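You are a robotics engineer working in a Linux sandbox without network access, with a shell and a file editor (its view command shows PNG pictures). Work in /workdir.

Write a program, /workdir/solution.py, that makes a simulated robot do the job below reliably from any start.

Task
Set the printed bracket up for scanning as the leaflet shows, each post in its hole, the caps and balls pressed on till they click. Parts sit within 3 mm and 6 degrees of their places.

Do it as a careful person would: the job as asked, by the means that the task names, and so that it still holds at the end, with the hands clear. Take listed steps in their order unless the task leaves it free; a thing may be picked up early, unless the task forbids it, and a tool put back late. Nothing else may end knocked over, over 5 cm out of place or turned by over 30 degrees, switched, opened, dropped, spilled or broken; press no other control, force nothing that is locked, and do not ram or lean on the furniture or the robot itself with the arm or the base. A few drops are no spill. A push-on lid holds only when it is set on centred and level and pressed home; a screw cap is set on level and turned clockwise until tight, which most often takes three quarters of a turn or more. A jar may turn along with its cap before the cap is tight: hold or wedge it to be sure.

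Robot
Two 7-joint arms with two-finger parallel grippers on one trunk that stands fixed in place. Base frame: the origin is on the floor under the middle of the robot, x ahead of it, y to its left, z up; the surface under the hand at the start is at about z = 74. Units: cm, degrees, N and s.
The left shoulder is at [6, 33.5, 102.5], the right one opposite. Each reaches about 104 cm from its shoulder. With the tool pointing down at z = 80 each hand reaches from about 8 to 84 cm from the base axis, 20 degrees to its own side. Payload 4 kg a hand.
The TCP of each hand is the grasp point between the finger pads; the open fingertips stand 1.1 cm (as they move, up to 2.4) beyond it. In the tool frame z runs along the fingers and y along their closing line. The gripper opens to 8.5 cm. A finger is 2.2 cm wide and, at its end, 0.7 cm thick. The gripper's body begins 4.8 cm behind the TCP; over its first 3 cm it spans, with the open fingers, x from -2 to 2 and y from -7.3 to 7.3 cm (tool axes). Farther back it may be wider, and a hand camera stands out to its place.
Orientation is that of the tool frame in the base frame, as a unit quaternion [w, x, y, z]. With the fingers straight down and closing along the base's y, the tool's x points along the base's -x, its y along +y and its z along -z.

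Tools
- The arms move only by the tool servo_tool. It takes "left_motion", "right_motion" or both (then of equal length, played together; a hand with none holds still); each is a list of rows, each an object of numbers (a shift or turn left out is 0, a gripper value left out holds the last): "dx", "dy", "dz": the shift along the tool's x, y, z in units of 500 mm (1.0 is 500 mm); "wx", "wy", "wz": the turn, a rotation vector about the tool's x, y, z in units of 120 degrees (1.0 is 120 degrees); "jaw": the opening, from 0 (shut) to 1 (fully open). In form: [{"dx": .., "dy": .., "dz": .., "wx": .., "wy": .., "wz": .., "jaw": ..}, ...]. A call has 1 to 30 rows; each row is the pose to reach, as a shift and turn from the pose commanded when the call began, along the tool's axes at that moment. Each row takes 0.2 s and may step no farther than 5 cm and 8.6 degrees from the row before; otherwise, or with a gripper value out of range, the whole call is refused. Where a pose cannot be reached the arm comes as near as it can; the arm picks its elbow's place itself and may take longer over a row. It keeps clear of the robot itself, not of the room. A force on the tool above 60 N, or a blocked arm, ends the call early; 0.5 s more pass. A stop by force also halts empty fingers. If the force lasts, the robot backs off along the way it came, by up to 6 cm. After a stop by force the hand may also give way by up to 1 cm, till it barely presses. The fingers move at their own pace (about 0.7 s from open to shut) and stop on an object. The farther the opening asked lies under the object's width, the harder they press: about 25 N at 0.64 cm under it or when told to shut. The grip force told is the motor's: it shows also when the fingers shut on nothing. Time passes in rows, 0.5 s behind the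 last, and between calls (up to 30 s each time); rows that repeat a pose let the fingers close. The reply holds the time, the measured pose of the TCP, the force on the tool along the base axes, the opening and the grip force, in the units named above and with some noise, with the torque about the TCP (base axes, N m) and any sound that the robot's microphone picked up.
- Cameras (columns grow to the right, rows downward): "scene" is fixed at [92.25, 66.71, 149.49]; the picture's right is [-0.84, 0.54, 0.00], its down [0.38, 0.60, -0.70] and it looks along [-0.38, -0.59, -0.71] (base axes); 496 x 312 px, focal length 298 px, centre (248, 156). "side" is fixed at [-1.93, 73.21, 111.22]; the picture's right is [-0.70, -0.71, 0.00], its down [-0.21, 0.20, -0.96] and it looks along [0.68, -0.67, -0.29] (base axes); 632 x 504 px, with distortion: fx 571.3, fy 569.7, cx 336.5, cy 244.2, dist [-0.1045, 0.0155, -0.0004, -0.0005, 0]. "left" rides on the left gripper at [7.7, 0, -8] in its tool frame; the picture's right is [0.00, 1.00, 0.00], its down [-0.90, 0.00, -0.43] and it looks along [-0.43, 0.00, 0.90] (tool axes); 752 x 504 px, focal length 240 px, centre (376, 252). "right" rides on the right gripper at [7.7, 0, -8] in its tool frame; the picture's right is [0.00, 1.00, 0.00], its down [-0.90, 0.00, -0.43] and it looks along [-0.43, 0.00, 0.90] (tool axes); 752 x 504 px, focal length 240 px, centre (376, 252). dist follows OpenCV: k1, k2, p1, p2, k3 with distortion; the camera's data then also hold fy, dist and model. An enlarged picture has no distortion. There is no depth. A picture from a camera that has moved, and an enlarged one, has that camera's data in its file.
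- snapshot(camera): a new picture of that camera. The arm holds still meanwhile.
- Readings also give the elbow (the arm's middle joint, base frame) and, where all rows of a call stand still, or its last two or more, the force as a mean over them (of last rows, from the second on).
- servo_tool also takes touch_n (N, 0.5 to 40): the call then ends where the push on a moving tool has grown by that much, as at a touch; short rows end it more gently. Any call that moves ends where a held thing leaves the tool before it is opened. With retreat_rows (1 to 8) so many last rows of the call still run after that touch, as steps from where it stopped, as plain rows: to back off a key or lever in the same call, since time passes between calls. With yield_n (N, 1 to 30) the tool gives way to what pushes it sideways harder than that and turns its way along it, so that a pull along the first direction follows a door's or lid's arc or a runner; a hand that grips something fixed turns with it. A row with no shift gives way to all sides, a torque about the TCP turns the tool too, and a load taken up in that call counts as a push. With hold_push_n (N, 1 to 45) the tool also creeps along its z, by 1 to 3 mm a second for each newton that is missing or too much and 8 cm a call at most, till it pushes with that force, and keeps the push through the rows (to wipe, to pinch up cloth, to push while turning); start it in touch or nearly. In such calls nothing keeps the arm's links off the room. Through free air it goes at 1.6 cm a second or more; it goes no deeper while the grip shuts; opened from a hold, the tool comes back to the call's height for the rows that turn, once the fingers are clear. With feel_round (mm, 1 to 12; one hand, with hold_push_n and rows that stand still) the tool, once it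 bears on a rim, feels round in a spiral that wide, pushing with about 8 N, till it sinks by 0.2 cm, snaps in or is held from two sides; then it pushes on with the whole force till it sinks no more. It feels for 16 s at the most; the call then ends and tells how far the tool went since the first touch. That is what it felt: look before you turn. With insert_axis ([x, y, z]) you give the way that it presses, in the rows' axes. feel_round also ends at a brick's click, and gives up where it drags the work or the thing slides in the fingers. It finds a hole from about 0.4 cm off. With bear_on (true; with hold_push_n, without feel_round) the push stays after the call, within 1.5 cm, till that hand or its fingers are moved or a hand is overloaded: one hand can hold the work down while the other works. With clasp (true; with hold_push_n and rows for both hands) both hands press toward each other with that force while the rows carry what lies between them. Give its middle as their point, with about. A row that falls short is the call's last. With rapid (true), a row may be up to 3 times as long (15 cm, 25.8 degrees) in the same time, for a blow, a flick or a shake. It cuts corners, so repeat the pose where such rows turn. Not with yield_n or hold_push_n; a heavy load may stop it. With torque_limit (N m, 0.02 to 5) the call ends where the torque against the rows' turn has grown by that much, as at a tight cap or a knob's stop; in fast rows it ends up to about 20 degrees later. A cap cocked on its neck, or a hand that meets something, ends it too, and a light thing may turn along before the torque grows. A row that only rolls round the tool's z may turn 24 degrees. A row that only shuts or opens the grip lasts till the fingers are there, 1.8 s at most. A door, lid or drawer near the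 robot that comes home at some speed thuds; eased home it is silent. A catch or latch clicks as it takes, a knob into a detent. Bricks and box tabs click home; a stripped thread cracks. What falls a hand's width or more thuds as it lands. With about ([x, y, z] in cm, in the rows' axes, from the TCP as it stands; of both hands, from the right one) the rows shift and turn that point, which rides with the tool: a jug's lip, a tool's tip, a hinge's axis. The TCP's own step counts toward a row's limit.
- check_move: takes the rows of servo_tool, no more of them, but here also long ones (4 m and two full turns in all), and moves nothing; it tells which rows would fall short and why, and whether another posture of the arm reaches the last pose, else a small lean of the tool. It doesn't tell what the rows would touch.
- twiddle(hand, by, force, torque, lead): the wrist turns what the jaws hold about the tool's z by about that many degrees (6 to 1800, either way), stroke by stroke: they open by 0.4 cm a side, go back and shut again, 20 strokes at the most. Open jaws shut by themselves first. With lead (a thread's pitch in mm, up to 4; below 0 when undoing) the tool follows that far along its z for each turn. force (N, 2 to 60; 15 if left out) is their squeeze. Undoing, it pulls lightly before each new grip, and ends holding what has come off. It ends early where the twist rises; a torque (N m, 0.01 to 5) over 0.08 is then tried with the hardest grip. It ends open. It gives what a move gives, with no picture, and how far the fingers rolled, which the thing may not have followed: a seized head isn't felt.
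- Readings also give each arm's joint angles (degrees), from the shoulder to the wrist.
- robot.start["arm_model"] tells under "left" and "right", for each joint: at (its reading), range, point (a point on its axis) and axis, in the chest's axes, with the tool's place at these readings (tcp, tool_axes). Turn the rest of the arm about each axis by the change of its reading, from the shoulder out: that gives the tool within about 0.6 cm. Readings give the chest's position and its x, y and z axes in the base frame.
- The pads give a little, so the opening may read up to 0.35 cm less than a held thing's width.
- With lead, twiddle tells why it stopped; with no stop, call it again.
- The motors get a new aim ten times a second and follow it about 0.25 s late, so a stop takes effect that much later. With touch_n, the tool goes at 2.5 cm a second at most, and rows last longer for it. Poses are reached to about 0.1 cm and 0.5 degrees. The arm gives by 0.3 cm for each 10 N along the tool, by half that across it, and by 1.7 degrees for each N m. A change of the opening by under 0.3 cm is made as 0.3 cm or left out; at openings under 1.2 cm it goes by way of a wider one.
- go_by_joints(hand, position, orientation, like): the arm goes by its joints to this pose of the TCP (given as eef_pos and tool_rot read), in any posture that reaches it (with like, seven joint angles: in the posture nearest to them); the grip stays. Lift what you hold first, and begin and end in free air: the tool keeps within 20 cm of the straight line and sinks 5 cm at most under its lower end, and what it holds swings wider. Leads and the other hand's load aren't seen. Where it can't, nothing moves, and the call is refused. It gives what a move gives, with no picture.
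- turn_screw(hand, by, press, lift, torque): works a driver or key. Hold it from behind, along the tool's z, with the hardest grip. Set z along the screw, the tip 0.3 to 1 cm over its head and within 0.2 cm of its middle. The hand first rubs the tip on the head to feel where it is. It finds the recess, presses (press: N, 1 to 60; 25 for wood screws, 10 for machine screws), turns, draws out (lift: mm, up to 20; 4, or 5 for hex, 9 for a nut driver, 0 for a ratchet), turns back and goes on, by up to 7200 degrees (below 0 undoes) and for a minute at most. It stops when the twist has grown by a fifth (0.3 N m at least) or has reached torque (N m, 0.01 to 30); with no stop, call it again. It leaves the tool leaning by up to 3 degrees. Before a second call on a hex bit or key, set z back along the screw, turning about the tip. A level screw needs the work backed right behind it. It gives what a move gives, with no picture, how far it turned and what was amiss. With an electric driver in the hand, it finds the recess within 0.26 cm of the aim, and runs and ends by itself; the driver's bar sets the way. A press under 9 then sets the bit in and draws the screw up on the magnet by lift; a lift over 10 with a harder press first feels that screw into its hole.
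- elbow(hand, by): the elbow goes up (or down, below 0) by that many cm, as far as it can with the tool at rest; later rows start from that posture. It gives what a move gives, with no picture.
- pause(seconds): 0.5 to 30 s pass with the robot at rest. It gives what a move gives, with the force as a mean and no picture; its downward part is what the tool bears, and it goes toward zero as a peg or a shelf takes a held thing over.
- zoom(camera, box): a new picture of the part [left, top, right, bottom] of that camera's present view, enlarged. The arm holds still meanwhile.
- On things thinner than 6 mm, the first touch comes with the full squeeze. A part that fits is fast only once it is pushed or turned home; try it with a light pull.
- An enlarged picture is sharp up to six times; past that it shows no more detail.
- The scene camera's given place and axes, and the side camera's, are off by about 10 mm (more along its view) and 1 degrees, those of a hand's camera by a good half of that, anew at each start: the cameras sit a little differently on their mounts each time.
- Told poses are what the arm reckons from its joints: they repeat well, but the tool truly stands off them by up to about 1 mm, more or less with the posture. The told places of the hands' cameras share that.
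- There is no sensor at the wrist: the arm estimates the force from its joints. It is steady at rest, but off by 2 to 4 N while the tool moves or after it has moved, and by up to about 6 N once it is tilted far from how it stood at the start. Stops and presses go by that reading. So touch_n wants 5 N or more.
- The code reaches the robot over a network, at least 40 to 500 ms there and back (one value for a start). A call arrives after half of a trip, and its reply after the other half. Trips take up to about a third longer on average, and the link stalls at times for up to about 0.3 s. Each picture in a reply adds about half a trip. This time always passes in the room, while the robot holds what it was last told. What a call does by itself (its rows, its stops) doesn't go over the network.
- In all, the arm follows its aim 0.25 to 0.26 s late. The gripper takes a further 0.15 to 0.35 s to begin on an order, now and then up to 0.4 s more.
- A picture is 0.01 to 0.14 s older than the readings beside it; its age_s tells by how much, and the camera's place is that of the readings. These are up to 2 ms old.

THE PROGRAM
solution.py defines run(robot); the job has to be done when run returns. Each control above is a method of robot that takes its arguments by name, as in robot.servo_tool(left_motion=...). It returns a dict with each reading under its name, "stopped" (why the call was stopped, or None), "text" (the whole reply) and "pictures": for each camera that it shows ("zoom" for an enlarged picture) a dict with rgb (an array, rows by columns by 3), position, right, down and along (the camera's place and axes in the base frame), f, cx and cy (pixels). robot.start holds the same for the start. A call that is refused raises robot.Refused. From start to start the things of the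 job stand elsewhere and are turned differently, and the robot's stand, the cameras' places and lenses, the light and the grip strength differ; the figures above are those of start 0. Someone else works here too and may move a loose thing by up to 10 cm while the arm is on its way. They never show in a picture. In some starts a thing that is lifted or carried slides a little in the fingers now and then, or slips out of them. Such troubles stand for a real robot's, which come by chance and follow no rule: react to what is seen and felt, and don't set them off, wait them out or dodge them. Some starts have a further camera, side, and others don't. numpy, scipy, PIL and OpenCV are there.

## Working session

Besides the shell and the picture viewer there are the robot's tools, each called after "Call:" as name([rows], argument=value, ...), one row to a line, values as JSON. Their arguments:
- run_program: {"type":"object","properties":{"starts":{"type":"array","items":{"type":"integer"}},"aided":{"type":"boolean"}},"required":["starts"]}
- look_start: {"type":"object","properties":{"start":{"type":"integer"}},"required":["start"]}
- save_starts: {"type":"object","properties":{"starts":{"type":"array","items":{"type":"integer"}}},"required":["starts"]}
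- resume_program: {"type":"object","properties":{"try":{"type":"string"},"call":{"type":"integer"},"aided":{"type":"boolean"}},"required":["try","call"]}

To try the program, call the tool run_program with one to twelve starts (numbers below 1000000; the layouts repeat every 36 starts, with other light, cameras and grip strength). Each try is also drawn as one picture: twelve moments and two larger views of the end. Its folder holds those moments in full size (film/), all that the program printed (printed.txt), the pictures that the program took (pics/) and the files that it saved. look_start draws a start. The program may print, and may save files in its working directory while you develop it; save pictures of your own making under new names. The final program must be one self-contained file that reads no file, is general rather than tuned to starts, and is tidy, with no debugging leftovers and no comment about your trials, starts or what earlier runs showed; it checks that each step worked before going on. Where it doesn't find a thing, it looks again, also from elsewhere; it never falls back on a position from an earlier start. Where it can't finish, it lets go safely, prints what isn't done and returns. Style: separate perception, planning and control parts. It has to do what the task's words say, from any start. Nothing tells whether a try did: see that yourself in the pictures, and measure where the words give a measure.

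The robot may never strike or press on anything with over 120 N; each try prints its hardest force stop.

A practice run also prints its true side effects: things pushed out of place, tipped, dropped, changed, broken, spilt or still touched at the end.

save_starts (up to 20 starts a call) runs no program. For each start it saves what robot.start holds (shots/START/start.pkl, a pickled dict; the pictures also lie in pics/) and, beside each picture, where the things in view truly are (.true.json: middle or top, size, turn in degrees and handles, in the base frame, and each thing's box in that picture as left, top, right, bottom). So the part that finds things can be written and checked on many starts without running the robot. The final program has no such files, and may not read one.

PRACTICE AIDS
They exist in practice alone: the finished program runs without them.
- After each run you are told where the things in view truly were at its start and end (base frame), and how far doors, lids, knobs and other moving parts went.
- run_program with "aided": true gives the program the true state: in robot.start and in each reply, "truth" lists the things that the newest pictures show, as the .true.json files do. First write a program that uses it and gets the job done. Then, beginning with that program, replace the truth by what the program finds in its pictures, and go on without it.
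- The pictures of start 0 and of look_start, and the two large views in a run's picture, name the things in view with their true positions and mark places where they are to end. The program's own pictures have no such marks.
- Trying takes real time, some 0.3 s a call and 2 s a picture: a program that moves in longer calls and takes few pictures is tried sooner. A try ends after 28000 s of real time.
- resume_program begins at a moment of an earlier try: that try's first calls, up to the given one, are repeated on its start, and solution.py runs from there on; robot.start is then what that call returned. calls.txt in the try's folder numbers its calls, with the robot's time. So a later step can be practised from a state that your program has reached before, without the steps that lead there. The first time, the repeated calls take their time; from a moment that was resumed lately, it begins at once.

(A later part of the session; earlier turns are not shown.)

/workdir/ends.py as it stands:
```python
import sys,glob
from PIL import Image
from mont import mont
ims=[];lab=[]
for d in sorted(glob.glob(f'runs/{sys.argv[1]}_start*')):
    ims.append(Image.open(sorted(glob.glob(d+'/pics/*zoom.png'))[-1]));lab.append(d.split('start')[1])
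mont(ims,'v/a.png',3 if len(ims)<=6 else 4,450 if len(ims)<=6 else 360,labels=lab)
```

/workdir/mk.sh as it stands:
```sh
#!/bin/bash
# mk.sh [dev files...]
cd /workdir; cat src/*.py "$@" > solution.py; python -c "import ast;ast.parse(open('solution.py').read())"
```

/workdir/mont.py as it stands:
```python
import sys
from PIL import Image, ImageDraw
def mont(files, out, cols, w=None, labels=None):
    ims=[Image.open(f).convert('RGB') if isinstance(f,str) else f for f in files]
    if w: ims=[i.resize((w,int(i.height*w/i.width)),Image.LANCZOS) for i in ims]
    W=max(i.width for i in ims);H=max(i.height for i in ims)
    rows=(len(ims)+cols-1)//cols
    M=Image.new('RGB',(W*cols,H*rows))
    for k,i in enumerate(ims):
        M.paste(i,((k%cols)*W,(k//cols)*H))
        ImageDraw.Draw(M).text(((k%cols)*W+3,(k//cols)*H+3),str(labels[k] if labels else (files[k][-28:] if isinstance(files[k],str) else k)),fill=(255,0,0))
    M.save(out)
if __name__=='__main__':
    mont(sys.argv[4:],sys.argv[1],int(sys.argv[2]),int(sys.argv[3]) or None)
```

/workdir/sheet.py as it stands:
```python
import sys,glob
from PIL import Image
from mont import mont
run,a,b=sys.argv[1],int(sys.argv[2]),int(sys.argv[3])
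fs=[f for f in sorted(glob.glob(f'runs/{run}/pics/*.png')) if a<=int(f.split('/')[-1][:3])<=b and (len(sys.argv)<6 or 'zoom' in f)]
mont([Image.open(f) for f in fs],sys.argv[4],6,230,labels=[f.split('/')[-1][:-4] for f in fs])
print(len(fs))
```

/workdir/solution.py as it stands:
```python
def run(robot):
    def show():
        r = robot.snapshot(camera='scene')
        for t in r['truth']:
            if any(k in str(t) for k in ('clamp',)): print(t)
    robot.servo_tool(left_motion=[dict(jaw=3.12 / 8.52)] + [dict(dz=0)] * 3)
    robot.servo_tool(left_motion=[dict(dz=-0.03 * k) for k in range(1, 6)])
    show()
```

```bash
cd /workdir && ./mk.sh && md5sum solution.py && cmp solution.py runs/039_start161/solution.py && cmp solution.py runs/038_start155/solution.py && python sheet.py 039_start164 30 135 v/a.png; head -120 runs/039_start164/calls.txt | awk '{printf "%s:%s:%s ", $1,$2,substr($4,1,4)} END{print ""}'
```

```text
bf8384ddc124fee4478113342ef9b39e  solution.py
34
1:8.9:serv 2:10.6:serv 3:26.7:go_b 4:28.3:serv 5:29.4:serv 6:29.6:snap 7:34.7:serv 8:35.0:snap 9:40.1:serv 10:40.3:snap 11:43.0:serv 12:43.2:snap 13:48.3:serv 14:48.5:snap 15:59.7:serv 16:65.3:serv 17:65.5:snap 18:70.6:serv 19:70.8:snap 20:75.9:serv 21:76.1:snap 22:79.8:serv 23:80.1:snap 24:85.2:serv 25:85.4:snap 26:110.4:serv 27:114.5:serv 28:114.8:zoom 29:115.2:snap 30:116.5:serv 31:119.7:serv 32:120.0:zoom 33:122.3:serv 34:123.8:serv 35:126.4:serv 36:128.7:serv 37:130.6:serv 38:130.9:snap 39:136.9:serv 40:137.1:zoom 41:142.4:serv 42:142.7:zoom 43:148.0:serv 44:148.2:zoom 45:158.4:serv 46:158.7:zoom 47:159.2:snap 48:160.4:serv 49:163.6:serv 50:163.9:zoom 51:166.0:serv 52:167.5:serv 53:171.7:serv 54:171.9:snap 55:172.5:zoom 56:174.1:serv 57:177.7:serv 58:178.0:zoom 59:180.0:serv 60:181.9:serv 61:182.2:zoom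 62:187.3:serv 63:187.6:zoom 64:188.0:snap 65:196.0:serv 66:199.2:serv 67:199.4:zoom 68:199.9:snap 69:201.9:serv 70:205.1:serv 71:205.3:zoom 72:207.5:serv 73:209.0:serv 74:212.7:serv 75:213.2:snap 76:214.8:serv 77:220.4:go_b 78:222.4:serv 79:224.5:serv 80:224.8:snap 81:225.3:zoom 82:227.0:serv 83:230.8:serv 84:231.0:zoom 85:233.2:serv 86:235.2:serv 87:235.4:zoom 88:238.9:serv 89:244.6:go_b 90:246.2:serv 91:247.3:serv 92:247.6:zoom 93:254.5:serv 94:260.2:serv 95:260.5:zoom 96:265.6:serv 97:265.8:zoom 98:282.4:serv 99:286.5:serv 100:288.5:serv 101:288.7:snap 102:297.0:serv 103:297.2:zoom 104:302.3:serv 105:302.6:zoom 106:307.6:serv 107:307.9:zoom 108:323.5:serv 109:327.6:serv 110:329.5:serv 111:330.0:snap 112:337.9:serv 113:338.1:zoom 114:338.6:snap 115:349.1:serv 116:351.8:serv 117:352.1:zoom 118:352.6:snap 119:353.9:serv 120:357.0:serv 
```

View /workdir/v/a.png

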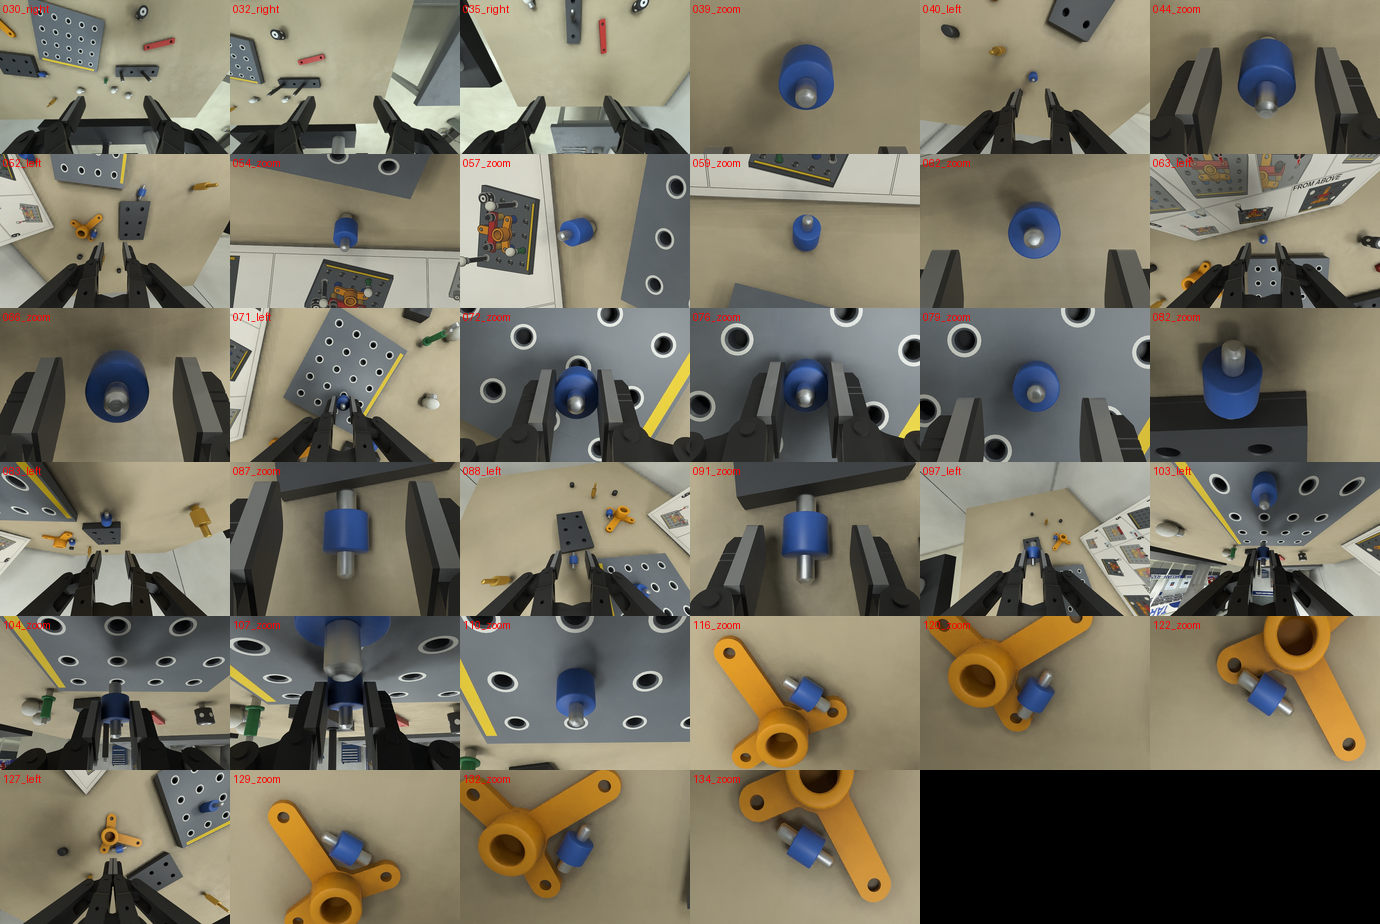

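Call:
run_program(starts=[182,185,186,187,188,189,165,166,167,168,169,170])

```text
start 182: the program ran to its end; ended at 691 s after 307 calls; force stops 0; side effects: none; picture: runs/044_start182/film.png
truly, at the start (base frame, cm): hole plate middle [40.8, 9.6, 75.0], turned -87.0 degrees; rest post middle [63.4, 40.5, 76.1], turned 14.0 degrees; rest post middle [73.4, 35.3, 76.1], turned 78.0 degrees; rest post middle [65.4, 29.0, 76.1], turned -178.0 degrees; clamp post middle [42.7, 34.1, 76.9], turned 89.0 degrees; clamp post middle [64.4, 13.8, 76.9], turned 71.0 degrees; printed bracket middle [83.9, 49.8, 75.7], turned -176.0 degrees; clamp strap middle [67.5, -22.5, 74.5], turned 75.0 degrees; long stem middle [58.1, -6.8, 79.2], turned -100.0 degrees; long stem middle [56.5, -15.9, 79.2], turned -100.0 degrees; short stem middle [72.6, -4.1, 76.5], turned -137.0 degrees; target drum middle [57.0, 12.8, 75.9], turned -60.0 degrees; clamp cap middle [58.0, 19.6, 74.8], turned -30.0 degrees; clamp cap middle [69.0, 35.0, 74.8], turned -40.0 degrees; reference ball middle [57.8, -26.8, 75.3], turned 56.0 degrees; reference ball middle [54.4, 0.9, 75.3], turned -106.0 degrees
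truly, at the end (base frame, cm): hole plate middle [40.8, 9.6, 75.0], turned -87.0 degrees; rest post middle [38.9, 5.3, 76.9], turned -44.0 degrees; rest post middle [47.1, 9.9, 76.9], turned 51.0 degrees; rest post middle [38.5, 13.7, 76.9], turned -144.0 degrees; clamp post middle [42.7, 13.9, 77.7], turned 61.0 degrees; clamp post middle [43.1, 5.5, 77.7], turned 59.0 degrees; printed bracket middle [42.8, 9.8, 79.5], turned -87.0 degrees; clamp strap middle [42.9, 9.7, 79.1], turned 93.0 degrees; long stem middle [46.7, 18.3, 79.4], turned -83.0 degrees; long stem middle [39.1, 1.1, 79.4], turned -68.0 degrees; short stem middle [34.3, 13.5, 77.3], turned -58.0 degrees; target drum middle [47.5, 1.5, 76.7], turned -88.0 degrees; clamp cap middle [43.1, 5.5, 80.4], turned -72.0 degrees; clamp cap middle [42.7, 13.9, 80.4], turned -81.0 degrees; reference ball middle [39.1, 1.1, 85.0], turned 138.0 degrees; reference ball middle [46.7, 18.3, 85.0], turned -119.0 degrees
16 of 16 parts are on their seats.

start 185: the program ran to its end; ended at 756 s after 353 calls; force stops 0; side effects: none; picture: runs/044_start185/film.png
truly, at the start (base frame, cm): hole plate middle [52.3, 1.5, 75.0], turned -4.0 degrees; rest post middle [39.7, 19.2, 76.1], turned 174.0 degrees; rest post middle [72.1, 39.5, 76.1], turned -177.0 degrees; rest post middle [71.2, 23.4, 76.1], turned 115.0 degrees; clamp post middle [67.9, -8.7, 76.9], turned 151.0 degrees; clamp post middle [67.2, 31.7, 76.9], turned -114.0 degrees; printed bracket middle [73.3, 8.2, 75.7], turned -97.0 degrees; clamp strap middle [72.8, -20.1, 74.5], turned 171.0 degrees; long stem middle [55.8, -21.1, 79.2], turned -77.0 degrees; long stem middle [57.8, -30.1, 79.2], turned -77.0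 degrees; short stem middle [69.6, -12.9, 76.5], turned 108.0 degrees; target drum middle [60.7, -45.0, 75.9], turned 15.0 degrees; clamp cap middle [35.1, 12.8, 74.8], turned -8.0 degrees; clamp cap middle [34.4, 30.3, 74.8], turned 101.0 degrees; reference ball middle [75.7, -43.1, 75.3], turned 49.0 degrees; reference ball middle [72.5, -26.2, 75.3], turned -90.0 degrees
truly, at the end (base frame, cm): hole plate middle [52.3, 1.5, 75.0], turned -4.0 degrees; rest post middle [52.7, 7.8, 76.9], turned 170.0 degrees; rest post middle [48.0, -0.3, 76.9], turned 150.0 degrees; rest post middle [56.4, -0.8, 76.9], turned 97.0 degrees; clamp post middle [48.3, 3.8, 77.7], turned 162.0 degrees; clamp post middle [56.6, 3.4, 77.7], turned -163.0 degrees; printed bracket middle [52.4, 3.5, 79.5], turned -4.0 degrees; clamp strap middle [52.5, 3.6, 79.1], turned 176.0 degrees; long stem middle [60.6, -1.1, 79.4], turned -66.0 degrees; long stem middle [44.3, 8.3, 79.4], turned -36.0 degrees; short stem middle [47.7, -4.5, 77.3], turned 150.0 degrees; target drum middle [61.1, 7.2, 76.7], turned 72.0 degrees; clamp cap middle [48.3, 3.8, 80.4], turned -26.0 degrees; clamp cap middle [56.6, 3.4, 80.4], turned 8.0 degrees; reference ball middle [47.7, -4.5, 80.8], turned 130.0 degrees; reference ball middle [44.3, 8.3, 85.0], turned -11.0 degrees
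Setback: the ball is not between the fingers.
16 of 16 parts are on their seats.

start 186: the program ran to its end; ended at 655 s after 331 calls; force stops 0; side effects: none; picture: runs/044_start186/film.png
truly, at the start (base frame, cm): hole plate middle [62.3, 2.4, 75.0], turned -98.0 degrees; rest post middle [67.1, 24.6, 76.1], turned 22.0 degrees; rest post middle [39.4, 24.0, 76.1], turned 155.0 degrees; rest post middle [41.8, 29.0, 76.1], turned 119.0 degrees; clamp post middle [76.9, 8.3, 76.9], turned -38.0 degrees; clamp post middle [48.3, 8.4, 76.9], turned -156.0 degrees; printed bracket middle [82.5, 32.6, 75.7], turned -75.0 degrees; clamp strap middle [52.3, -15.1, 74.5], turned 172.0 degrees; long stem middle [51.1, -24.4, 79.2], turned -85.0 degrees; long stem middle [51.9, -33.5, 79.2], turned -85.0 degrees; short stem middle [61.4, -24.1, 76.5], turned 45.0 degrees; target drum middle [38.3, 1.7, 75.9], turned -121.0 degrees; clamp cap middle [66.1, 35.2, 74.8], turned -61.0 degrees; clamp cap middle [44.5, 12.6, 74.8], turned 98.0 degrees; reference ball middle [74.3, -20.4, 75.3], turned -141.0 degrees; reference ball middle [70.1, -14.0, 75.3], turned -85.0 degrees
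truly, at the end (base frame, cm): hole plate middle [62.3, 2.4, 75.0], turned -98.0 degrees; rest post middle [60.8, 6.8, 76.9], turned 28.0 degrees; rest post middle [68.6, 1.6, 76.9], turned -123.0 degrees; rest post middle [59.6, -1.5, 76.9], turned 141.0 degrees; clamp post middle [63.8, -2.0, 77.7], turned -46.0 degrees; clamp post middle [64.9, 6.3, 77.7], turned 152.0 degrees; printed bracket middle [64.2, 2.2, 79.5], turned -98.0 degrees; clamp strap middle [64.3, 2.1, 79.1], turned -98.0 degrees; long stem middle [69.6, 9.9, 79.4], turned -107.0 degrees; long stem middle [59.1, -5.6, 79.4], turned -62.0 degrees; short stem middle [56.6, 7.4, 77.3], turned 114.0 degrees; target drum middle [67.4, -6.7, 76.7], turned -143.0 degrees; clamp cap middle [64.9, 6.3, 80.4], turned -99.0 degrees; clamp cap middle [63.8, -2.0, 80.4], turned 61.0 degrees; reference ball middle [69.6, 9.9, 85.0], turned -90.0 degrees; reference ball middle [56.6, 7.4, 80.8], turned 174.0 degrees
16 of 16 parts are on their seats.

start 187: the program ran to its end; ended at 820 s after 342 calls; force stops 0; side effects: none; picture: runs/044_start187/film.png
truly, at the start (base frame, cm): hole plate middle [67.9, -8.8, 75.0], turned -93.0 degrees; rest post middle [75.0, 22.9, 76.1], turned -148.0 degrees; rest post middle [80.0, 42.4, 76.1], turned -87.0 degrees; rest post middle [40.7, 23.3, 76.1], turned 69.0 degrees; clamp post middle [49.2, -12.2, 76.9], turned -16.0 degrees; clamp post middle [85.3, 0.0, 76.9], turned -70.0 degrees; printed bracket middle [74.4, 13.0, 75.7], turned -88.0 degrees; clamp strap middle [83.2, -23.9, 74.5], turned -93.0 degrees; long stem middle [61.4, -24.6, 79.2], turned -96.0 degrees; long stem middle [60.5, -33.7, 79.2], turned -96.0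 degrees; short stem middle [73.8, -24.4, 76.5], turned 27.0 degrees; target drum middle [72.2, -44.4, 75.9], turned -168.0 degrees; clamp cap middle [38.9, 4.4, 74.8], turned 166.0 degrees; clamp cap middle [56.0, 34.3, 74.8], turned -58.0 degrees; reference ball middle [51.5, -47.9, 75.3], turned -111.0 degrees; reference ball middle [38.3, -26.8, 75.3], turned -80.0 degrees
truly, at the end (base frame, cm): hole plate middle [67.9, -8.8, 75.0], turned -93.0 degrees; rest post middle [74.2, -9.2, 76.9], turned -133.0 degrees; rest post middle [66.1, -4.5, 76.9], turned -120.0 degrees; rest post middle [65.6, -12.9, 76.9], turned 5.0 degrees; clamp post middle [70.3, -4.7, 77.7], turned 87.0 degrees; clamp post middle [69.8, -13.1, 77.7], turned -58.0 degrees; printed bracket middle [69.9, -8.9, 79.5], turned -93.0 degrees; clamp strap middle [70.1, -8.9, 79.1], turned -94.0 degrees; long stem middle [74.7, -0.8, 79.4], turned -114.0 degrees; long stem middle [65.3, -17.1, 79.4], turned -100.0 degrees; short stem middle [61.9, -4.3, 77.3], turned 83.0 degrees; target drum middle [73.7, -17.6, 76.7], turned -127.0 degrees; clamp cap middle [70.3, -4.7, 80.4], turned 100.0 degrees; clamp cap middle [69.8, -13.1, 80.4], turned 179.0 degrees; reference ball middle [61.9, -4.3, 80.8], turned -95.0 degrees; reference ball middle [74.7, -0.8, 85.0], turned -95.0 degrees
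Setback: the rest post is not between the fingers.
16 of 16 parts are on their seats.

start 188: the program ran to its end; ended at 694 s after 338 calls; force stops 0; side effects: none; picture: runs/044_start188/film.png
truly, at the start (base frame, cm): hole plate middle [70.7, -6.7, 75.0], turned 54.0 degrees; rest post middle [41.6, 17.8, 76.1], turned -77.0 degrees; rest post middle [67.7, 20.6, 75.1], turned 82.0 degrees; rest post middle [40.1, 7.1, 76.1], turned 118.0 degrees; clamp post middle [82.1, 33.2, 76.9], turned 132.0 degrees; clamp post middle [86.9, 28.0, 76.9], turned -26.0 degrees; printed bracket middle [78.6, 17.0, 75.7], turned -72.0 degrees; clamp strap middle [82.3, -33.8, 74.5], turned 22.0 degrees; long stem middle [63.4, -27.1, 79.2], turned -91.0 degrees; long stem middle [63.1, -36.3, 79.2], turned -91.0 degrees; short stem middle [50.6, -5.9, 76.5], turned 133.0 degrees; target drum middle [52.1, -22.5, 75.9], turned -83.0 degrees; clamp cap middle [70.1, 32.5, 74.8], turned -92.0 degrees; clamp cap middle [79.3, 26.9, 74.8], turned -178.0 degrees; reference ball middle [73.4, -46.4, 75.3], turned 88.0 degrees; reference ball middle [73.8, -24.9, 75.3], turned 32.0 degrees
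truly, at the end (base frame, cm): hole plate middle [70.7, -6.7, 75.0], turned 54.0 degrees; rest post middle [74.9, -4.5, 76.9], turned -143.0 degrees; rest post middle [65.6, -3.0, 76.9], turned 95.0 degrees; rest post middle [69.9, -11.3, 76.9], turned 67.0 degrees; clamp post middle [66.5, -8.8, 77.7], turned 95.0 degrees; clamp post middle [71.5, -2.0, 77.7], turned -33.0 degrees; printed bracket middle [69.1, -5.6, 79.5], turned 54.0 degrees; clamp strap middle [69.0, -5.4, 79.1], turned 54.0 degrees; long stem middle [77.3, -1.1, 79.4], turned -38.0 degrees; long stem middle [60.6, -9.7, 79.4], turned -83.0 degrees; short stem middle [73.3, -13.8, 77.3], turned 171.0 degrees; target drum middle [70.6, 3.8, 76.7], turned -135.0 degrees; clamp cap middle [66.5, -8.8, 80.4], turned -51.0 degrees; clamp cap middle [71.5, -2.0, 80.4], turned 145.0 degrees; reference ball middle [60.6, -9.7, 85.0], turned 142.0 degrees; reference ball middle [77.3, -1.1, 85.0], turned 157.0 degrees
16 of 16 parts are on their seats.

start 189: the program ran to its end; ended at 795 s after 356 calls; force stops 0; side effects: none; picture: runs/044_start189/film.png
truly, at the start (base frame, cm): hole plate middle [68.9, -8.0, 75.0], turned 93.0 degrees; rest post middle [77.4, 8.2, 76.1], turned -21.0 degrees; rest post middle [45.6, 5.6, 76.1], turned 28.0 degrees; rest post middle [69.2, 17.5, 76.1], turned -20.0 degrees; clamp post middle [47.8, 26.4, 76.9], turned 92.0 degrees; clamp post middle [50.7, 4.5, 76.9], turned 152.0 degrees; printed bracket middle [73.6, 40.3, 75.7], turned -16.0 degrees; clamp strap middle [73.7, -48.5, 74.5], turned -120.0 degrees; long stem middle [48.9, -23.4, 79.2], turned -100.0 degrees; long stem middle [47.3, -32.4, 79.2], turned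 -100.0 degrees; short stem middle [50.1, -16.3, 76.5], turned -161.0 degrees; target drum middle [63.2, -48.0, 75.9], turned -88.0 degrees; clamp cap middle [75.3, 29.0, 74.8], turned -117.0 degrees; clamp cap middle [56.2, 34.5, 74.8], turned -176.0 degrees; reference ball middle [73.2, -29.7, 75.3], turned 43.0 degrees; reference ball middle [46.8, -9.3, 75.3], turned -65.0 degrees
truly, at the end (base frame, cm): hole plate middle [68.9, -8.0, 75.0], turned 93.0 degrees; rest post middle [62.6, -8.3, 76.9], turned -32.0 degrees; rest post middle [71.2, -12.1, 76.9], turned -13.0 degrees; rest post middle [70.8, -3.7, 76.9], turned 28.0 degrees; clamp post middle [66.6, -3.9, 77.7], turned -40.0 degrees; clamp post middle [67.0, -12.3, 77.7], turned 95.0 degrees; printed bracket middle [66.9, -8.1, 79.5], turned 93.0 degrees; clamp strap middle [66.8, -8.1, 79.1], turned -87.0 degrees; long stem middle [70.5, 0.5, 79.4], turned -157.0 degrees; long stem middle [63.0, -16.7, 79.4], turned -67.0 degrees; short stem middle [75.4, -11.8, 77.3], turned -98.0 degrees; target drum middle [62.1, 0.1, 76.7], turned -40.0 degrees; clamp cap middle [67.0, -12.3, 80.4], turned 126.0 degrees; clamp cap middle [66.6, -3.9, 80.4], turned -170.0 degrees; reference ball middle [70.5, 0.5, 85.0], turned 152.0 degrees; reference ball middle [75.4, -11.8, 80.8], turned -120.0 degrees
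Setback: the hand met something over the bracket.
16 of 16 parts are on their seats.

start 165: the program ran to its end; ended at 778 s after 359 calls; force stops 0; side effects: none; picture: runs/044_start165/film.png
truly, at the start (base frame, cm): hole plate middle [62.6, -1.1, 75.0], turned -88.0 degrees; rest post middle [49.1, 11.0, 76.1], turned 124.0 degrees; rest post middle [45.7, 34.6, 76.1], turned 60.0 degrees; rest post middle [69.5, 33.1, 76.1], turned 4.0 degrees; clamp post middle [65.4, 36.2, 76.9], turned -23.0 degrees; clamp post middle [76.6, -0.6, 76.9], turned -8.0 degrees; printed bracket middle [71.8, 23.1, 75.7], turned -71.0 degrees; clamp strap middle [43.7, -3.9, 74.5], turned -135.0 degrees; long stem middle [44.8, -19.4, 79.2], turned -73.0 degrees; long stem middle [47.5, -28.2, 79.2], turned -73.0 degrees; short stem middle [59.5, -21.2, 76.5], turned -178.0 degrees; target drum middle [63.3, -33.3, 75.9], turned 23.0 degrees; clamp cap middle [85.1, 33.0, 74.8], turned 78.0 degrees; clamp cap middle [38.1, 15.0, 74.8], turned -114.0 degrees; reference ball middle [75.7, 10.2, 75.3], turned -154.0 degrees; reference ball middle [76.7, -26.8, 75.3], turned -178.0 degrees
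truly, at the end (base frame, cm): hole plate middle [62.6, -1.1, 75.0], turned -88.0 degrees; rest post middle [60.7, -5.4, 76.9], turned 96.0 degrees; rest post middle [68.9, -1.0, 76.9], turned -58.0 degrees; rest post middle [60.4, 3.0, 76.9], turned -25.0 degrees; clamp post middle [64.6, 3.1, 77.7], turned -52.0 degrees; clamp post middle [64.8, -5.3, 77.7], turned -6.0 degrees; printed bracket middle [64.6, -1.2, 79.5], turned -88.0 degrees; clamp strap middle [64.7, -1.1, 79.1], turned -88.0 degrees; long stem middle [68.7, 7.4, 79.4], turned -177.0 degrees; long stem middle [60.8, -9.6, 79.4], turned -72.0 degrees; short stem middle [56.2, 2.9, 77.3], turned -117.0 degrees; target drum middle [69.2, -9.4, 76.7], turned 70.0 degrees; clamp cap middle [64.8, -5.3, 80.4], turned 35.0 degrees; clamp cap middle [64.6, 3.1, 80.4], turned -157.0 degrees; reference ball middle [68.7, 7.4, 85.0], turned -104.0 degrees; reference ball middle [60.8, -9.6, 85.0], turned 112.0 degrees
16 of 16 parts are on their seats.

start 166: the program ran to its end; ended at 681 s after 321 calls; force stops 0; side effects: none; picture: runs/044_start166/film.png
truly, at the start (base frame, cm): hole plate middle [58.6, -7.5, 75.0], turned 173.0 degrees; rest post middle [47.1, 9.9, 76.1], turned 124.0 degrees; rest post middle [71.6, 30.8, 76.1], turned 14.0 degrees; rest post middle [74.9, -3.5, 76.1], turned 129.0 degrees; clamp post middle [67.2, 43.0, 76.9], turned 1.0 degrees; clamp post middle [68.2, 7.6, 76.9], turned -175.0 degrees; printed bracket middle [69.4, 19.3, 75.7], turned -75.0 degrees; clamp strap middle [70.0, -25.0, 74.5], turned 176.0 degrees; long stem middle [50.3, -28.3, 79.2], turned -97.0 degrees; long stem middle [49.3, -37.4, 79.2], turned -97.0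 degrees; short stem middle [73.0, -33.9, 76.5], turned -96.0 degrees; target drum middle [63.5, -40.7, 75.9], turned 79.0 degrees; clamp cap middle [42.2, 19.6, 74.8], turned 177.0 degrees; clamp cap middle [50.6, 32.5, 74.8], turned 33.0 degrees; reference ball middle [51.8, -21.6, 75.3], turned 123.0 degrees; reference ball middle [35.1, -26.8, 75.3], turned 90.0 degrees
truly, at the end (base frame, cm): hole plate middle [58.6, -7.5, 75.0], turned 173.0 degrees; rest post middle [63.0, -5.9, 76.9], turned 71.0 degrees; rest post middle [54.7, -4.9, 76.9], turned -23.0 degrees; rest post middle [57.8, -13.7, 76.9], turned -178.0 degrees; clamp post middle [54.2, -9.0, 77.7], turned -51.0 degrees; clamp post middle [62.5, -10.1, 77.7], turned 178.0 degrees; printed bracket middle [58.3, -9.4, 79.5], turned 173.0 degrees; clamp strap middle [58.3, -9.6, 79.1], turned 173.0 degrees; long stem middle [50.6, -4.3, 79.4], turned -74.0 degrees; long stem middle [66.2, -14.8, 79.4], turned -74.0 degrees; short stem middle [63.6, -1.8, 77.3], turned -16.0 degrees; target drum middle [49.5, -12.6, 76.7], turned 117.0 degrees; clamp cap middle [54.2, -9.0, 80.4], turned 109.0 degrees; clamp cap middle [62.5, -10.1, 80.4], turned 72.0 degrees; reference ball middle [63.6, -1.8, 80.8], turned 159.0 degrees; reference ball middle [50.6, -4.3, 85.0], turned 160.0 degrees
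16 of 16 parts are on their seats.

start 167: the program ran to its end; ended at 691 s after 329 calls; force stops 0; side effects: none; picture: runs/044_start167/film.png
truly, at the start (base frame, cm): hole plate middle [45.1, -0.7, 75.0], turned -45.0 degrees; rest post middle [79.5, 19.1, 76.1], turned -60.0 degrees; rest post middle [55.1, 35.2, 76.1], turned 14.0 degrees; rest post middle [55.8, 44.1, 76.1], turned 5.0 degrees; clamp post middle [67.3, 6.7, 76.9], turned -157.0 degrees; clamp post middle [63.3, -1.0, 76.9], turned -76.0 degrees; printed bracket middle [68.5, 23.9, 75.7], turned -80.0 degrees; clamp strap middle [73.8, -2.0, 74.5], turned -119.0 degrees; long stem middle [55.8, -22.3, 79.2], turned -88.0 degrees; long stem middle [56.1, -31.5, 79.2], turned -88.0 degrees; short stem middle [38.4, -19.4, 76.5], turned 63.0 degrees; target drum middle [70.0, -18.6, 75.9], turned 50.0 degrees; clamp cap middle [76.4, 38.0, 74.8], turned -20.0 degrees; clamp cap middle [65.1, 34.0, 74.8], turned -108.0 degrees; reference ball middle [78.4, 12.7, 75.3], turned 50.0 degrees; reference ball middle [74.3, -23.9, 75.3], turned 168.0 degrees
truly, at the end (base frame, cm): hole plate middle [45.1, -0.7, 75.0], turned -45.0 degrees; rest post middle [49.6, 3.8, 76.9], turned -149.0 degrees; rest post middle [46.6, -5.1, 76.9], turned -46.0 degrees; rest post middle [40.7, 0.8, 76.9], turned -56.0 degrees; clamp post middle [49.6, -2.2, 77.7], turned -172.0 degrees; clamp post middle [43.7, 3.8, 77.7], turned -84.0 degrees; printed bracket middle [46.5, 0.7, 79.5], turned -45.0 degrees; clamp strap middle [46.6, 0.9, 79.1], turned -45.0 degrees; long stem middle [43.6, 9.7, 79.4], turned -59.0 degrees; long stem middle [49.6, -8.1, 79.4], turned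 -73.0 degrees; short stem middle [37.7, -2.1, 77.3], turned 78.0 degrees; target drum middle [55.5, -2.1, 76.7], turned 80.0 degrees; clamp cap middle [49.6, -2.2, 80.4], turned -80.0 degrees; clamp cap middle [43.7, 3.8, 80.4], turned -169.0 degrees; reference ball middle [37.7, -2.1, 80.8], turned 117.0 degrees; reference ball middle [43.6, 9.7, 85.0], turned -105.0 degrees
16 of 16 parts are on their seats.

start 168: the program ran to its end; ended at 684 s after 361 calls; force stops 0; side effects: none; picture: runs/044_start168/film.png
truly, at the start (base frame, cm): hole plate middle [66.5, -15.0, 75.0], turned -90.0 degrees; rest post middle [47.7, -4.0, 76.1], turned 11.0 degrees; rest post middle [87.5, 19.6, 76.1], turned 6.0 degrees; rest post middle [59.2, 30.7, 76.1], turned 106.0 degrees; clamp post middle [52.9, -14.3, 76.9], turned 87.0 degrees; clamp post middle [54.3, -24.3, 76.9], turned -88.0 degrees; printed bracket middle [74.6, 7.6, 75.7], turned 41.0 degrees; clamp strap middle [70.7, -45.0, 74.5], turned 16.0 degrees; long stem middle [48.1, -23.7, 79.2], turned -102.0 degrees; long stem middle [46.2, -32.7, 79.2], turned -102.0 degrees; short stem middle [53.3, -4.2, 76.5], turned -32.0 degrees; target drum middle [90.1, -35.4, 75.9], turned 122.0 degrees; clamp cap middle [48.1, 8.8, 74.8], turned 34.0 degrees; clamp cap middle [68.2, 20.8, 74.8], turned -73.0 degrees; reference ball middle [46.8, -8.6, 75.3], turned 104.0 degrees; reference ball middle [69.7, -33.1, 75.3], turned 175.0 degrees
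truly, at the end (base frame, cm): hole plate middle [66.5, -15.0, 75.0], turned -90.0 degrees; rest post middle [64.4, -10.8, 76.9], turned -24.0 degrees; rest post middle [72.8, -15.0, 76.9], turned -24.0 degrees; rest post middle [64.4, -19.1, 76.9], turned 122.0 degrees; clamp post middle [68.6, -10.8, 77.7], turned 72.0 degrees; clamp post middle [68.6, -19.2, 77.7], turned -104.0 degrees; printed bracket middle [68.4, -15.0, 79.5], turned -90.0 degrees; clamp strap middle [68.6, -14.9, 79.1], turned 90.0 degrees; long stem middle [64.4, -23.4, 79.4], turned -116.0 degrees; long stem middle [72.8, -6.6, 79.4], turned -162.0 degrees; short stem middle [60.2, -10.7, 77.3], turned -124.0 degrees; target drum middle [72.8, -23.3, 76.7], turned -142.0 degrees; clamp cap middle [68.6, -10.8, 80.4], turned -11.0 degrees; clamp cap middle [68.6, -19.2, 80.4], turned -147.0 degrees; reference ball middle [60.2, -10.7, 80.8], turned 171.0 degrees; reference ball middle [72.8, -6.6, 85.0], turned 60.0 degrees
Setback: the ball did not go into its seat.
Setback: the ball is not in the fingers.
16 of 16 parts are on their seats.

start 169: the program ran to its end; ended at 740 s after 338 calls; force stops 0; side effects: none; picture: runs/044_start169/film.png
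truly, at the start (base frame, cm): hole plate middle [61.5, -10.2, 75.0], turned -88.0 degrees; rest post middle [37.3, 3.4, 76.1], turned 23.0 degrees; rest post middle [71.8, 8.5, 76.1], turned 83.0 degrees; rest post middle [64.9, 15.6, 76.1], turned -50.0 degrees; clamp post middle [37.9, 12.1, 76.9], turned 173.0 degrees; clamp post middle [58.5, 4.8, 76.9], turned -111.0 degrees; printed bracket middle [51.0, 34.4, 75.7], turned 107.0 degrees; clamp strap middle [35.1, -41.2, 74.5], turned -95.0 degrees; long stem middle [52.1, -29.3, 79.2], turned -92.0 degrees; long stem middle [51.8, -38.5, 79.2], turned -92.0 degrees; short stem middle [68.8, -41.7, 76.5], turned -40.0 degrees; target drum middle [41.1, -7.3, 75.9], turned -168.0 degrees; clamp cap middle [66.8, 7.8, 74.8], turned 113.0 degrees; clamp cap middle [80.2, 23.9, 74.8], turned -167.0 degrees; reference ball middle [79.6, -33.3, 75.3], turned 76.0 degrees; reference ball middle [64.1, -27.2, 75.3], turned 122.0 degrees
truly, at the end (base frame, cm): hole plate middle [61.5, -10.2, 75.0], turned -88.0 degrees; rest post middle [59.6, -14.5, 76.9], turned -36.0 degrees; rest post middle [67.8, -10.1, 76.9], turned 129.0 degrees; rest post middle [59.3, -6.1, 76.9], turned -63.0 degrees; clamp post middle [63.5, -6.0, 77.7], turned 115.0 degrees; clamp post middle [63.7, -14.3, 77.7], turned -140.0 degrees; printed bracket middle [63.5, -10.2, 79.5], turned -88.0 degrees; clamp strap middle [63.7, -10.1, 79.1], turned -88.0 degrees; long stem middle [59.6, -18.7, 79.4], turned -76.0 degrees; long stem middle [67.5, -1.7, 79.4], turned -60.0 degrees; short stem middle [55.1, -6.2, 77.3], turned 8.0 degrees; target drum middle [68.1, -18.5, 76.7], turned 164.0 degrees; clamp cap middle [63.5, -6.0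, 80.4], turned 117.0 degrees; clamp cap middle [63.7, -14.3, 80.4], turned 148.0 degrees; reference ball middle [67.5, -1.7, 85.0], turned 153.0 degrees; reference ball middle [59.6, -18.7, 85.0], turned 120.0 degrees
Setback: the cap is not between the fingers.
16 of 16 parts are on their seats.

start 170: the program ran to its end; ended at 729 s after 356 calls; force stops 0; side effects: none; picture: runs/044_start170/film.png
truly, at the start (base frame, cm): hole plate middle [70.3, 8.2, 75.0], turned -96.0 degrees; rest post middle [74.1, 24.4, 76.1], turned 53.0 degrees; rest post middle [48.0, 7.0, 76.1], turned -127.0 degrees; rest post middle [57.9, 50.5, 76.1], turned 125.0 degrees; clamp post middle [56.4, 12.9, 76.9], turned -108.0 degrees; clamp post middle [67.6, 43.0, 76.9], turned 162.0 degrees; printed bracket middle [78.6, 43.0, 75.7], turned -54.0 degrees; clamp strap middle [45.7, -33.8, 74.5], turned 92.0 degrees; long stem middle [58.3, -18.6, 79.2], turned -92.0 degrees; long stem middle [57.9, -27.7, 79.2], turned -92.0 degrees; short stem middle [71.5, -24.9, 76.5], turned 101.0 degrees; target drum middle [52.1, -11.8, 75.9], turned 79.0 degrees; clamp cap middle [84.5, 31.2, 74.8], turned 31.0 degrees; clamp cap middle [69.1, 23.5, 74.8], turned -179.0 degrees; reference ball middle [68.9, -34.1, 75.3], turned 115.0 degrees; reference ball middle [76.8, -28.3, 75.3], turned 139.0 degrees
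truly, at the end (base frame, cm): hole plate middle [70.3, 8.2, 75.0], turned -96.0 degrees; rest post middle [67.8, 4.2, 76.9], turned 32.0 degrees; rest post middle [76.6, 7.6, 76.9], turned -30.0 degrees; rest post middle [68.6, 12.6, 76.9], turned 88.0 degrees; clamp post middle [72.0, 3.8, 77.7], turned -69.0 degrees; clamp post middle [72.8, 12.2, 77.7], turned 127.0 degrees; printed bracket middle [72.3, 8.0, 79.5], turned -96.0 degrees; clamp strap middle [72.4, 8.0, 79.1], turned 85.0 degrees; long stem middle [67.4, 0.0, 79.4], turned -71.0 degrees; long stem middle [77.4, 15.9, 79.4], turned -54.0 degrees; short stem middle [64.5, 13.0, 77.3], turned 66.0 degrees; target drum middle [75.8, -0.8, 76.7], turned -152.0 degrees; clamp cap middle [72.0, 3.8, 80.4], turned 10.0 degrees; clamp cap middle [72.8, 12.2, 80.4], turned 100.0 degrees; reference ball middle [64.5, 13.0, 80.8], turned 160.0 degrees; reference ball middle [77.4, 15.9, 85.0], turned 176.0 degrees
16 of 16 parts are on their seats.
```

```bash
cd /workdir && md5sum solution.py && cmp solution.py runs/044_start170/solution.py && python ends.py 044; for s in 189 168; do echo "== $s"; ls runs/044_start$s/pics | grep png | sed 's/.png//' | tr '\n' ' '; echo; done; grep -h Setback runs/038_*/printed.txt runs/039_*/printed.txt runs/044_*/printed.txt | sort | uniq -c; grep -l "Not " runs/038_*/printed.txt runs/039_*/printed.txt runs/044_*/printed.txt
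```

```text
bf8384ddc124fee4478113342ef9b39e  solution.py
== 189
000_left 000_right 000_scene 000_side 004_left 007_left 010_left 012_left 015_left 020_right 023_right 026_right 028_right 031_right 034_zoom 035_right 039_zoom 044_right 045_zoom 049_zoom 052_zoom 056_zoom 057_left 061_zoom 066_left 067_zoom 071_zoom 074_zoom 077_zoom 078_left 081_zoom 086_left 087_zoom 091_zoom 094_zoom 098_zoom 099_right 103_zoom 107_right 108_zoom 112_zoom 115_zoom 119_zoom 120_left 123_zoom 129_left 130_zoom 134_zoom 137_zoom 139_zoom 140_left 145_left 151_zoom 155_zoom 157_zoom 160_zoom 161_left 164_zoom 168_left 169_zoom 173_zoom 176_zoom 180_zoom 181_right 184_zoom 188_right 189_zoom 193_zoom 196_zoom 199_zoom 200_left 203_zoom 209_left 210_zoom 216_zoom 218_zoom 219_left 222_zoom 226_left 227_zoom 232_zoom 237_zoom 240_zoom 241_right 245_zoom 249_right 250_zoom 253_zoom 256_zoom 259_zoom 260_right 263_zoom 267_right 268_zoom 271_zoom 274_zoom 277_zoom 278_right 281_zoom 285_right 286_zoom 289_zoom 292_zoom 295_zoom 296_right 299_zoom 303_right 304_zoom 306_right 307_zoom 309_right 310_zoom 313_zoom 316_zoom 320_zoom 321_right 324_zoom 328_right 329_zoom 332_zoom 337_zoom 341_zoom 342_right 345_zoom 349_right 350_zoom 352_right 353_zoom 356_zoom 362_zoom 365_zoom 366_left 369_zoom 378_left 381_zoom 382_left 385_zoom 389_left 390_zoom 396_zoom 399_right 400_zoom 
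== 168
000_left 000_right 000_scene 000_side 004_left 007_left 009_left 012_left 014_left 019_right 021_right 024_right 026_right 029_right 032_zoom 033_right 036_zoom 041_right 042_zoom 046_zoom 050_zoom 054_zoom 055_left 059_zoom 064_left 065_zoom 068_zoom 072_zoom 074_zoom 075_left 079_zoom 084_left 085_zoom 088_zoom 092_zoom 096_zoom 097_right 100_zoom 105_right 106_zoom 110_zoom 114_zoom 116_zoom 117_right 120_zoom 125_right 126_zoom 129_zoom 133_zoom 135_zoom 136_right 139_zoom 145_right 146_zoom 150_zoom 153_zoom 155_zoom 156_right 160_zoom 164_right 165_zoom 169_zoom 172_zoom 174_zoom 175_right 178_zoom 183_right 184_zoom 189_zoom 192_zoom 193_right 196_zoom 200_right 201_zoom 205_zoom 209_zoom 211_zoom 212_right 215_zoom 220_right 221_zoom 224_zoom 227_zoom 230_zoom 231_right 234_zoom 238_right 239_zoom 242_zoom 246_zoom 248_zoom 249_right 252_zoom 256_right 257_zoom 261_zoom 264_zoom 266_zoom 267_right 270_zoom 274_right 275_zoom 279_zoom 282_zoom 285_zoom 286_right 290_zoom 294_right 295_zoom 298_zoom 304_zoom 307_zoom 308_right 311_zoom 316_right 317_zoom 321_zoom 323_right 325_right 326_zoom 330_zoom 335_zoom 338_zoom 339_right 343_zoom 351_right 354_zoom 355_right 359_zoom 365_right 372_zoom 375_zoom 377_zoom 380_zoom 381_right 384_zoom 389_right 390_zoom 393_zoom 398_zoom 402_right 403_zoom 
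      1 Setback: it found no way there; nothing moved.
      1 Setback: the ball did not go into its seat.
      1 Setback: the ball is not between the fingers.
      1 Setback: the ball is not in the fingers.
      2 Setback: the bracket is not in the fingers.
      1 Setback: the cap is not between the fingers.
      1 Setback: the clamp post is not in the fingers.
      1 Setback: the hand met something over the bracket.
      1 Setback: the rest post is not between the fingers.
      1 Setback: the rest post is not in the fingers.
      1 Setback: the short stem is not in the fingers.
      1 Setback: the target drum is not in the fingers.
      2 Setback: there is no way to take a rest post.
```

View /workdir/v/a.png

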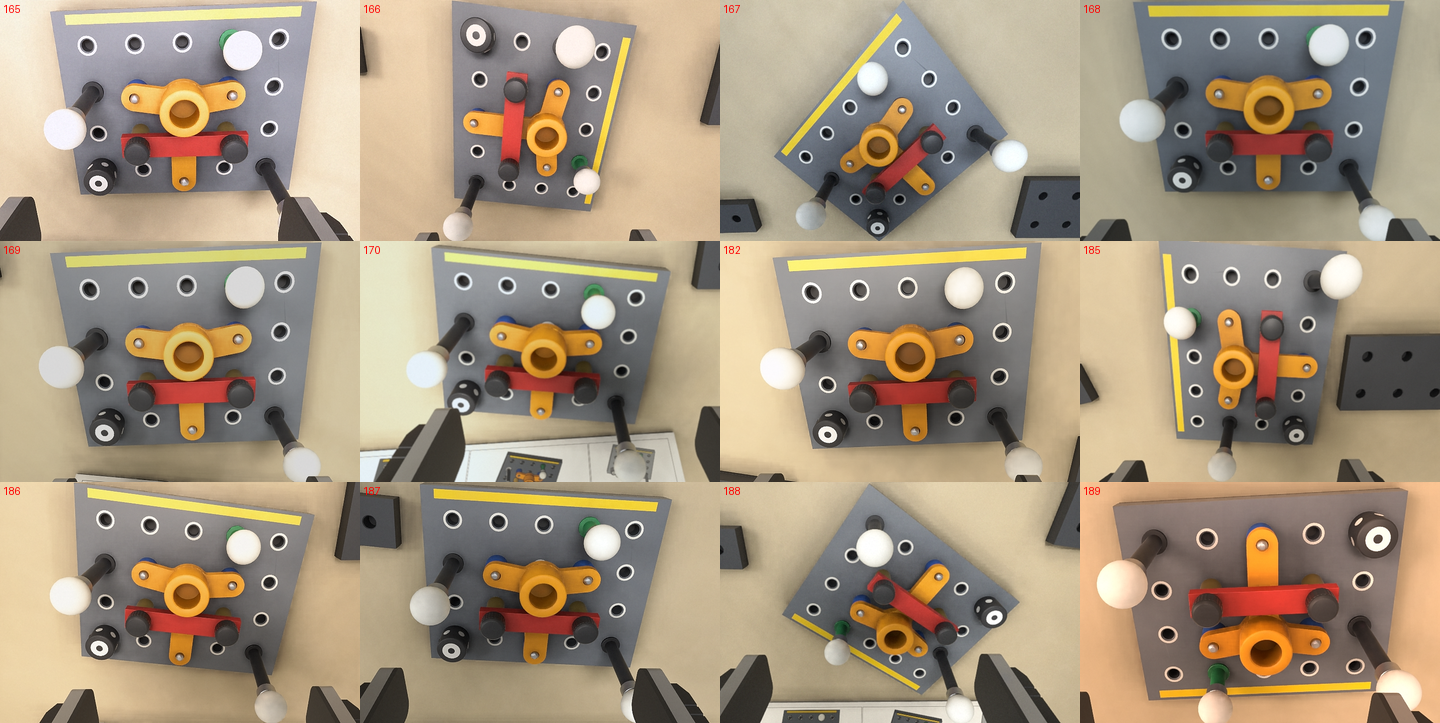

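```bash
cd /workdir && python - <<'E'
from PIL import Image
from mont import mont
import glob
def g(run,ns): return [glob.glob(f'runs/{run}/pics/{n:03d}_*.png')[0] for n in ns]
fs=g('044_start189',(139,140,145,151,160,164))+g('044_start168',(317,321,323,326,330,335))+g('044_start168',(354,359,365,372,380,384))
mont([Image.open(f) for f in fs],'v/b.png',6,280,labels=[f.split('/')[1][-3:]+' '+f.split('/')[-1][:-4] for f in fs])
E
```

```text
(no output)
```

View /workdir/v/b.png

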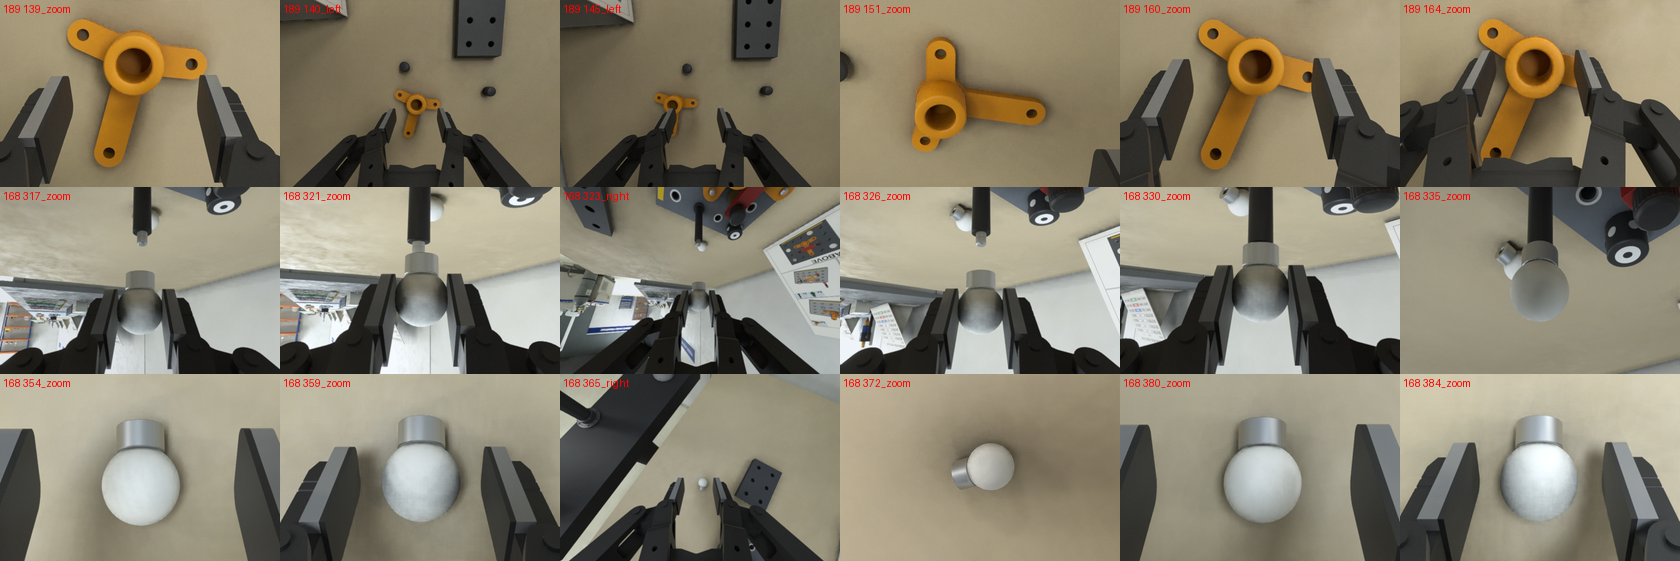

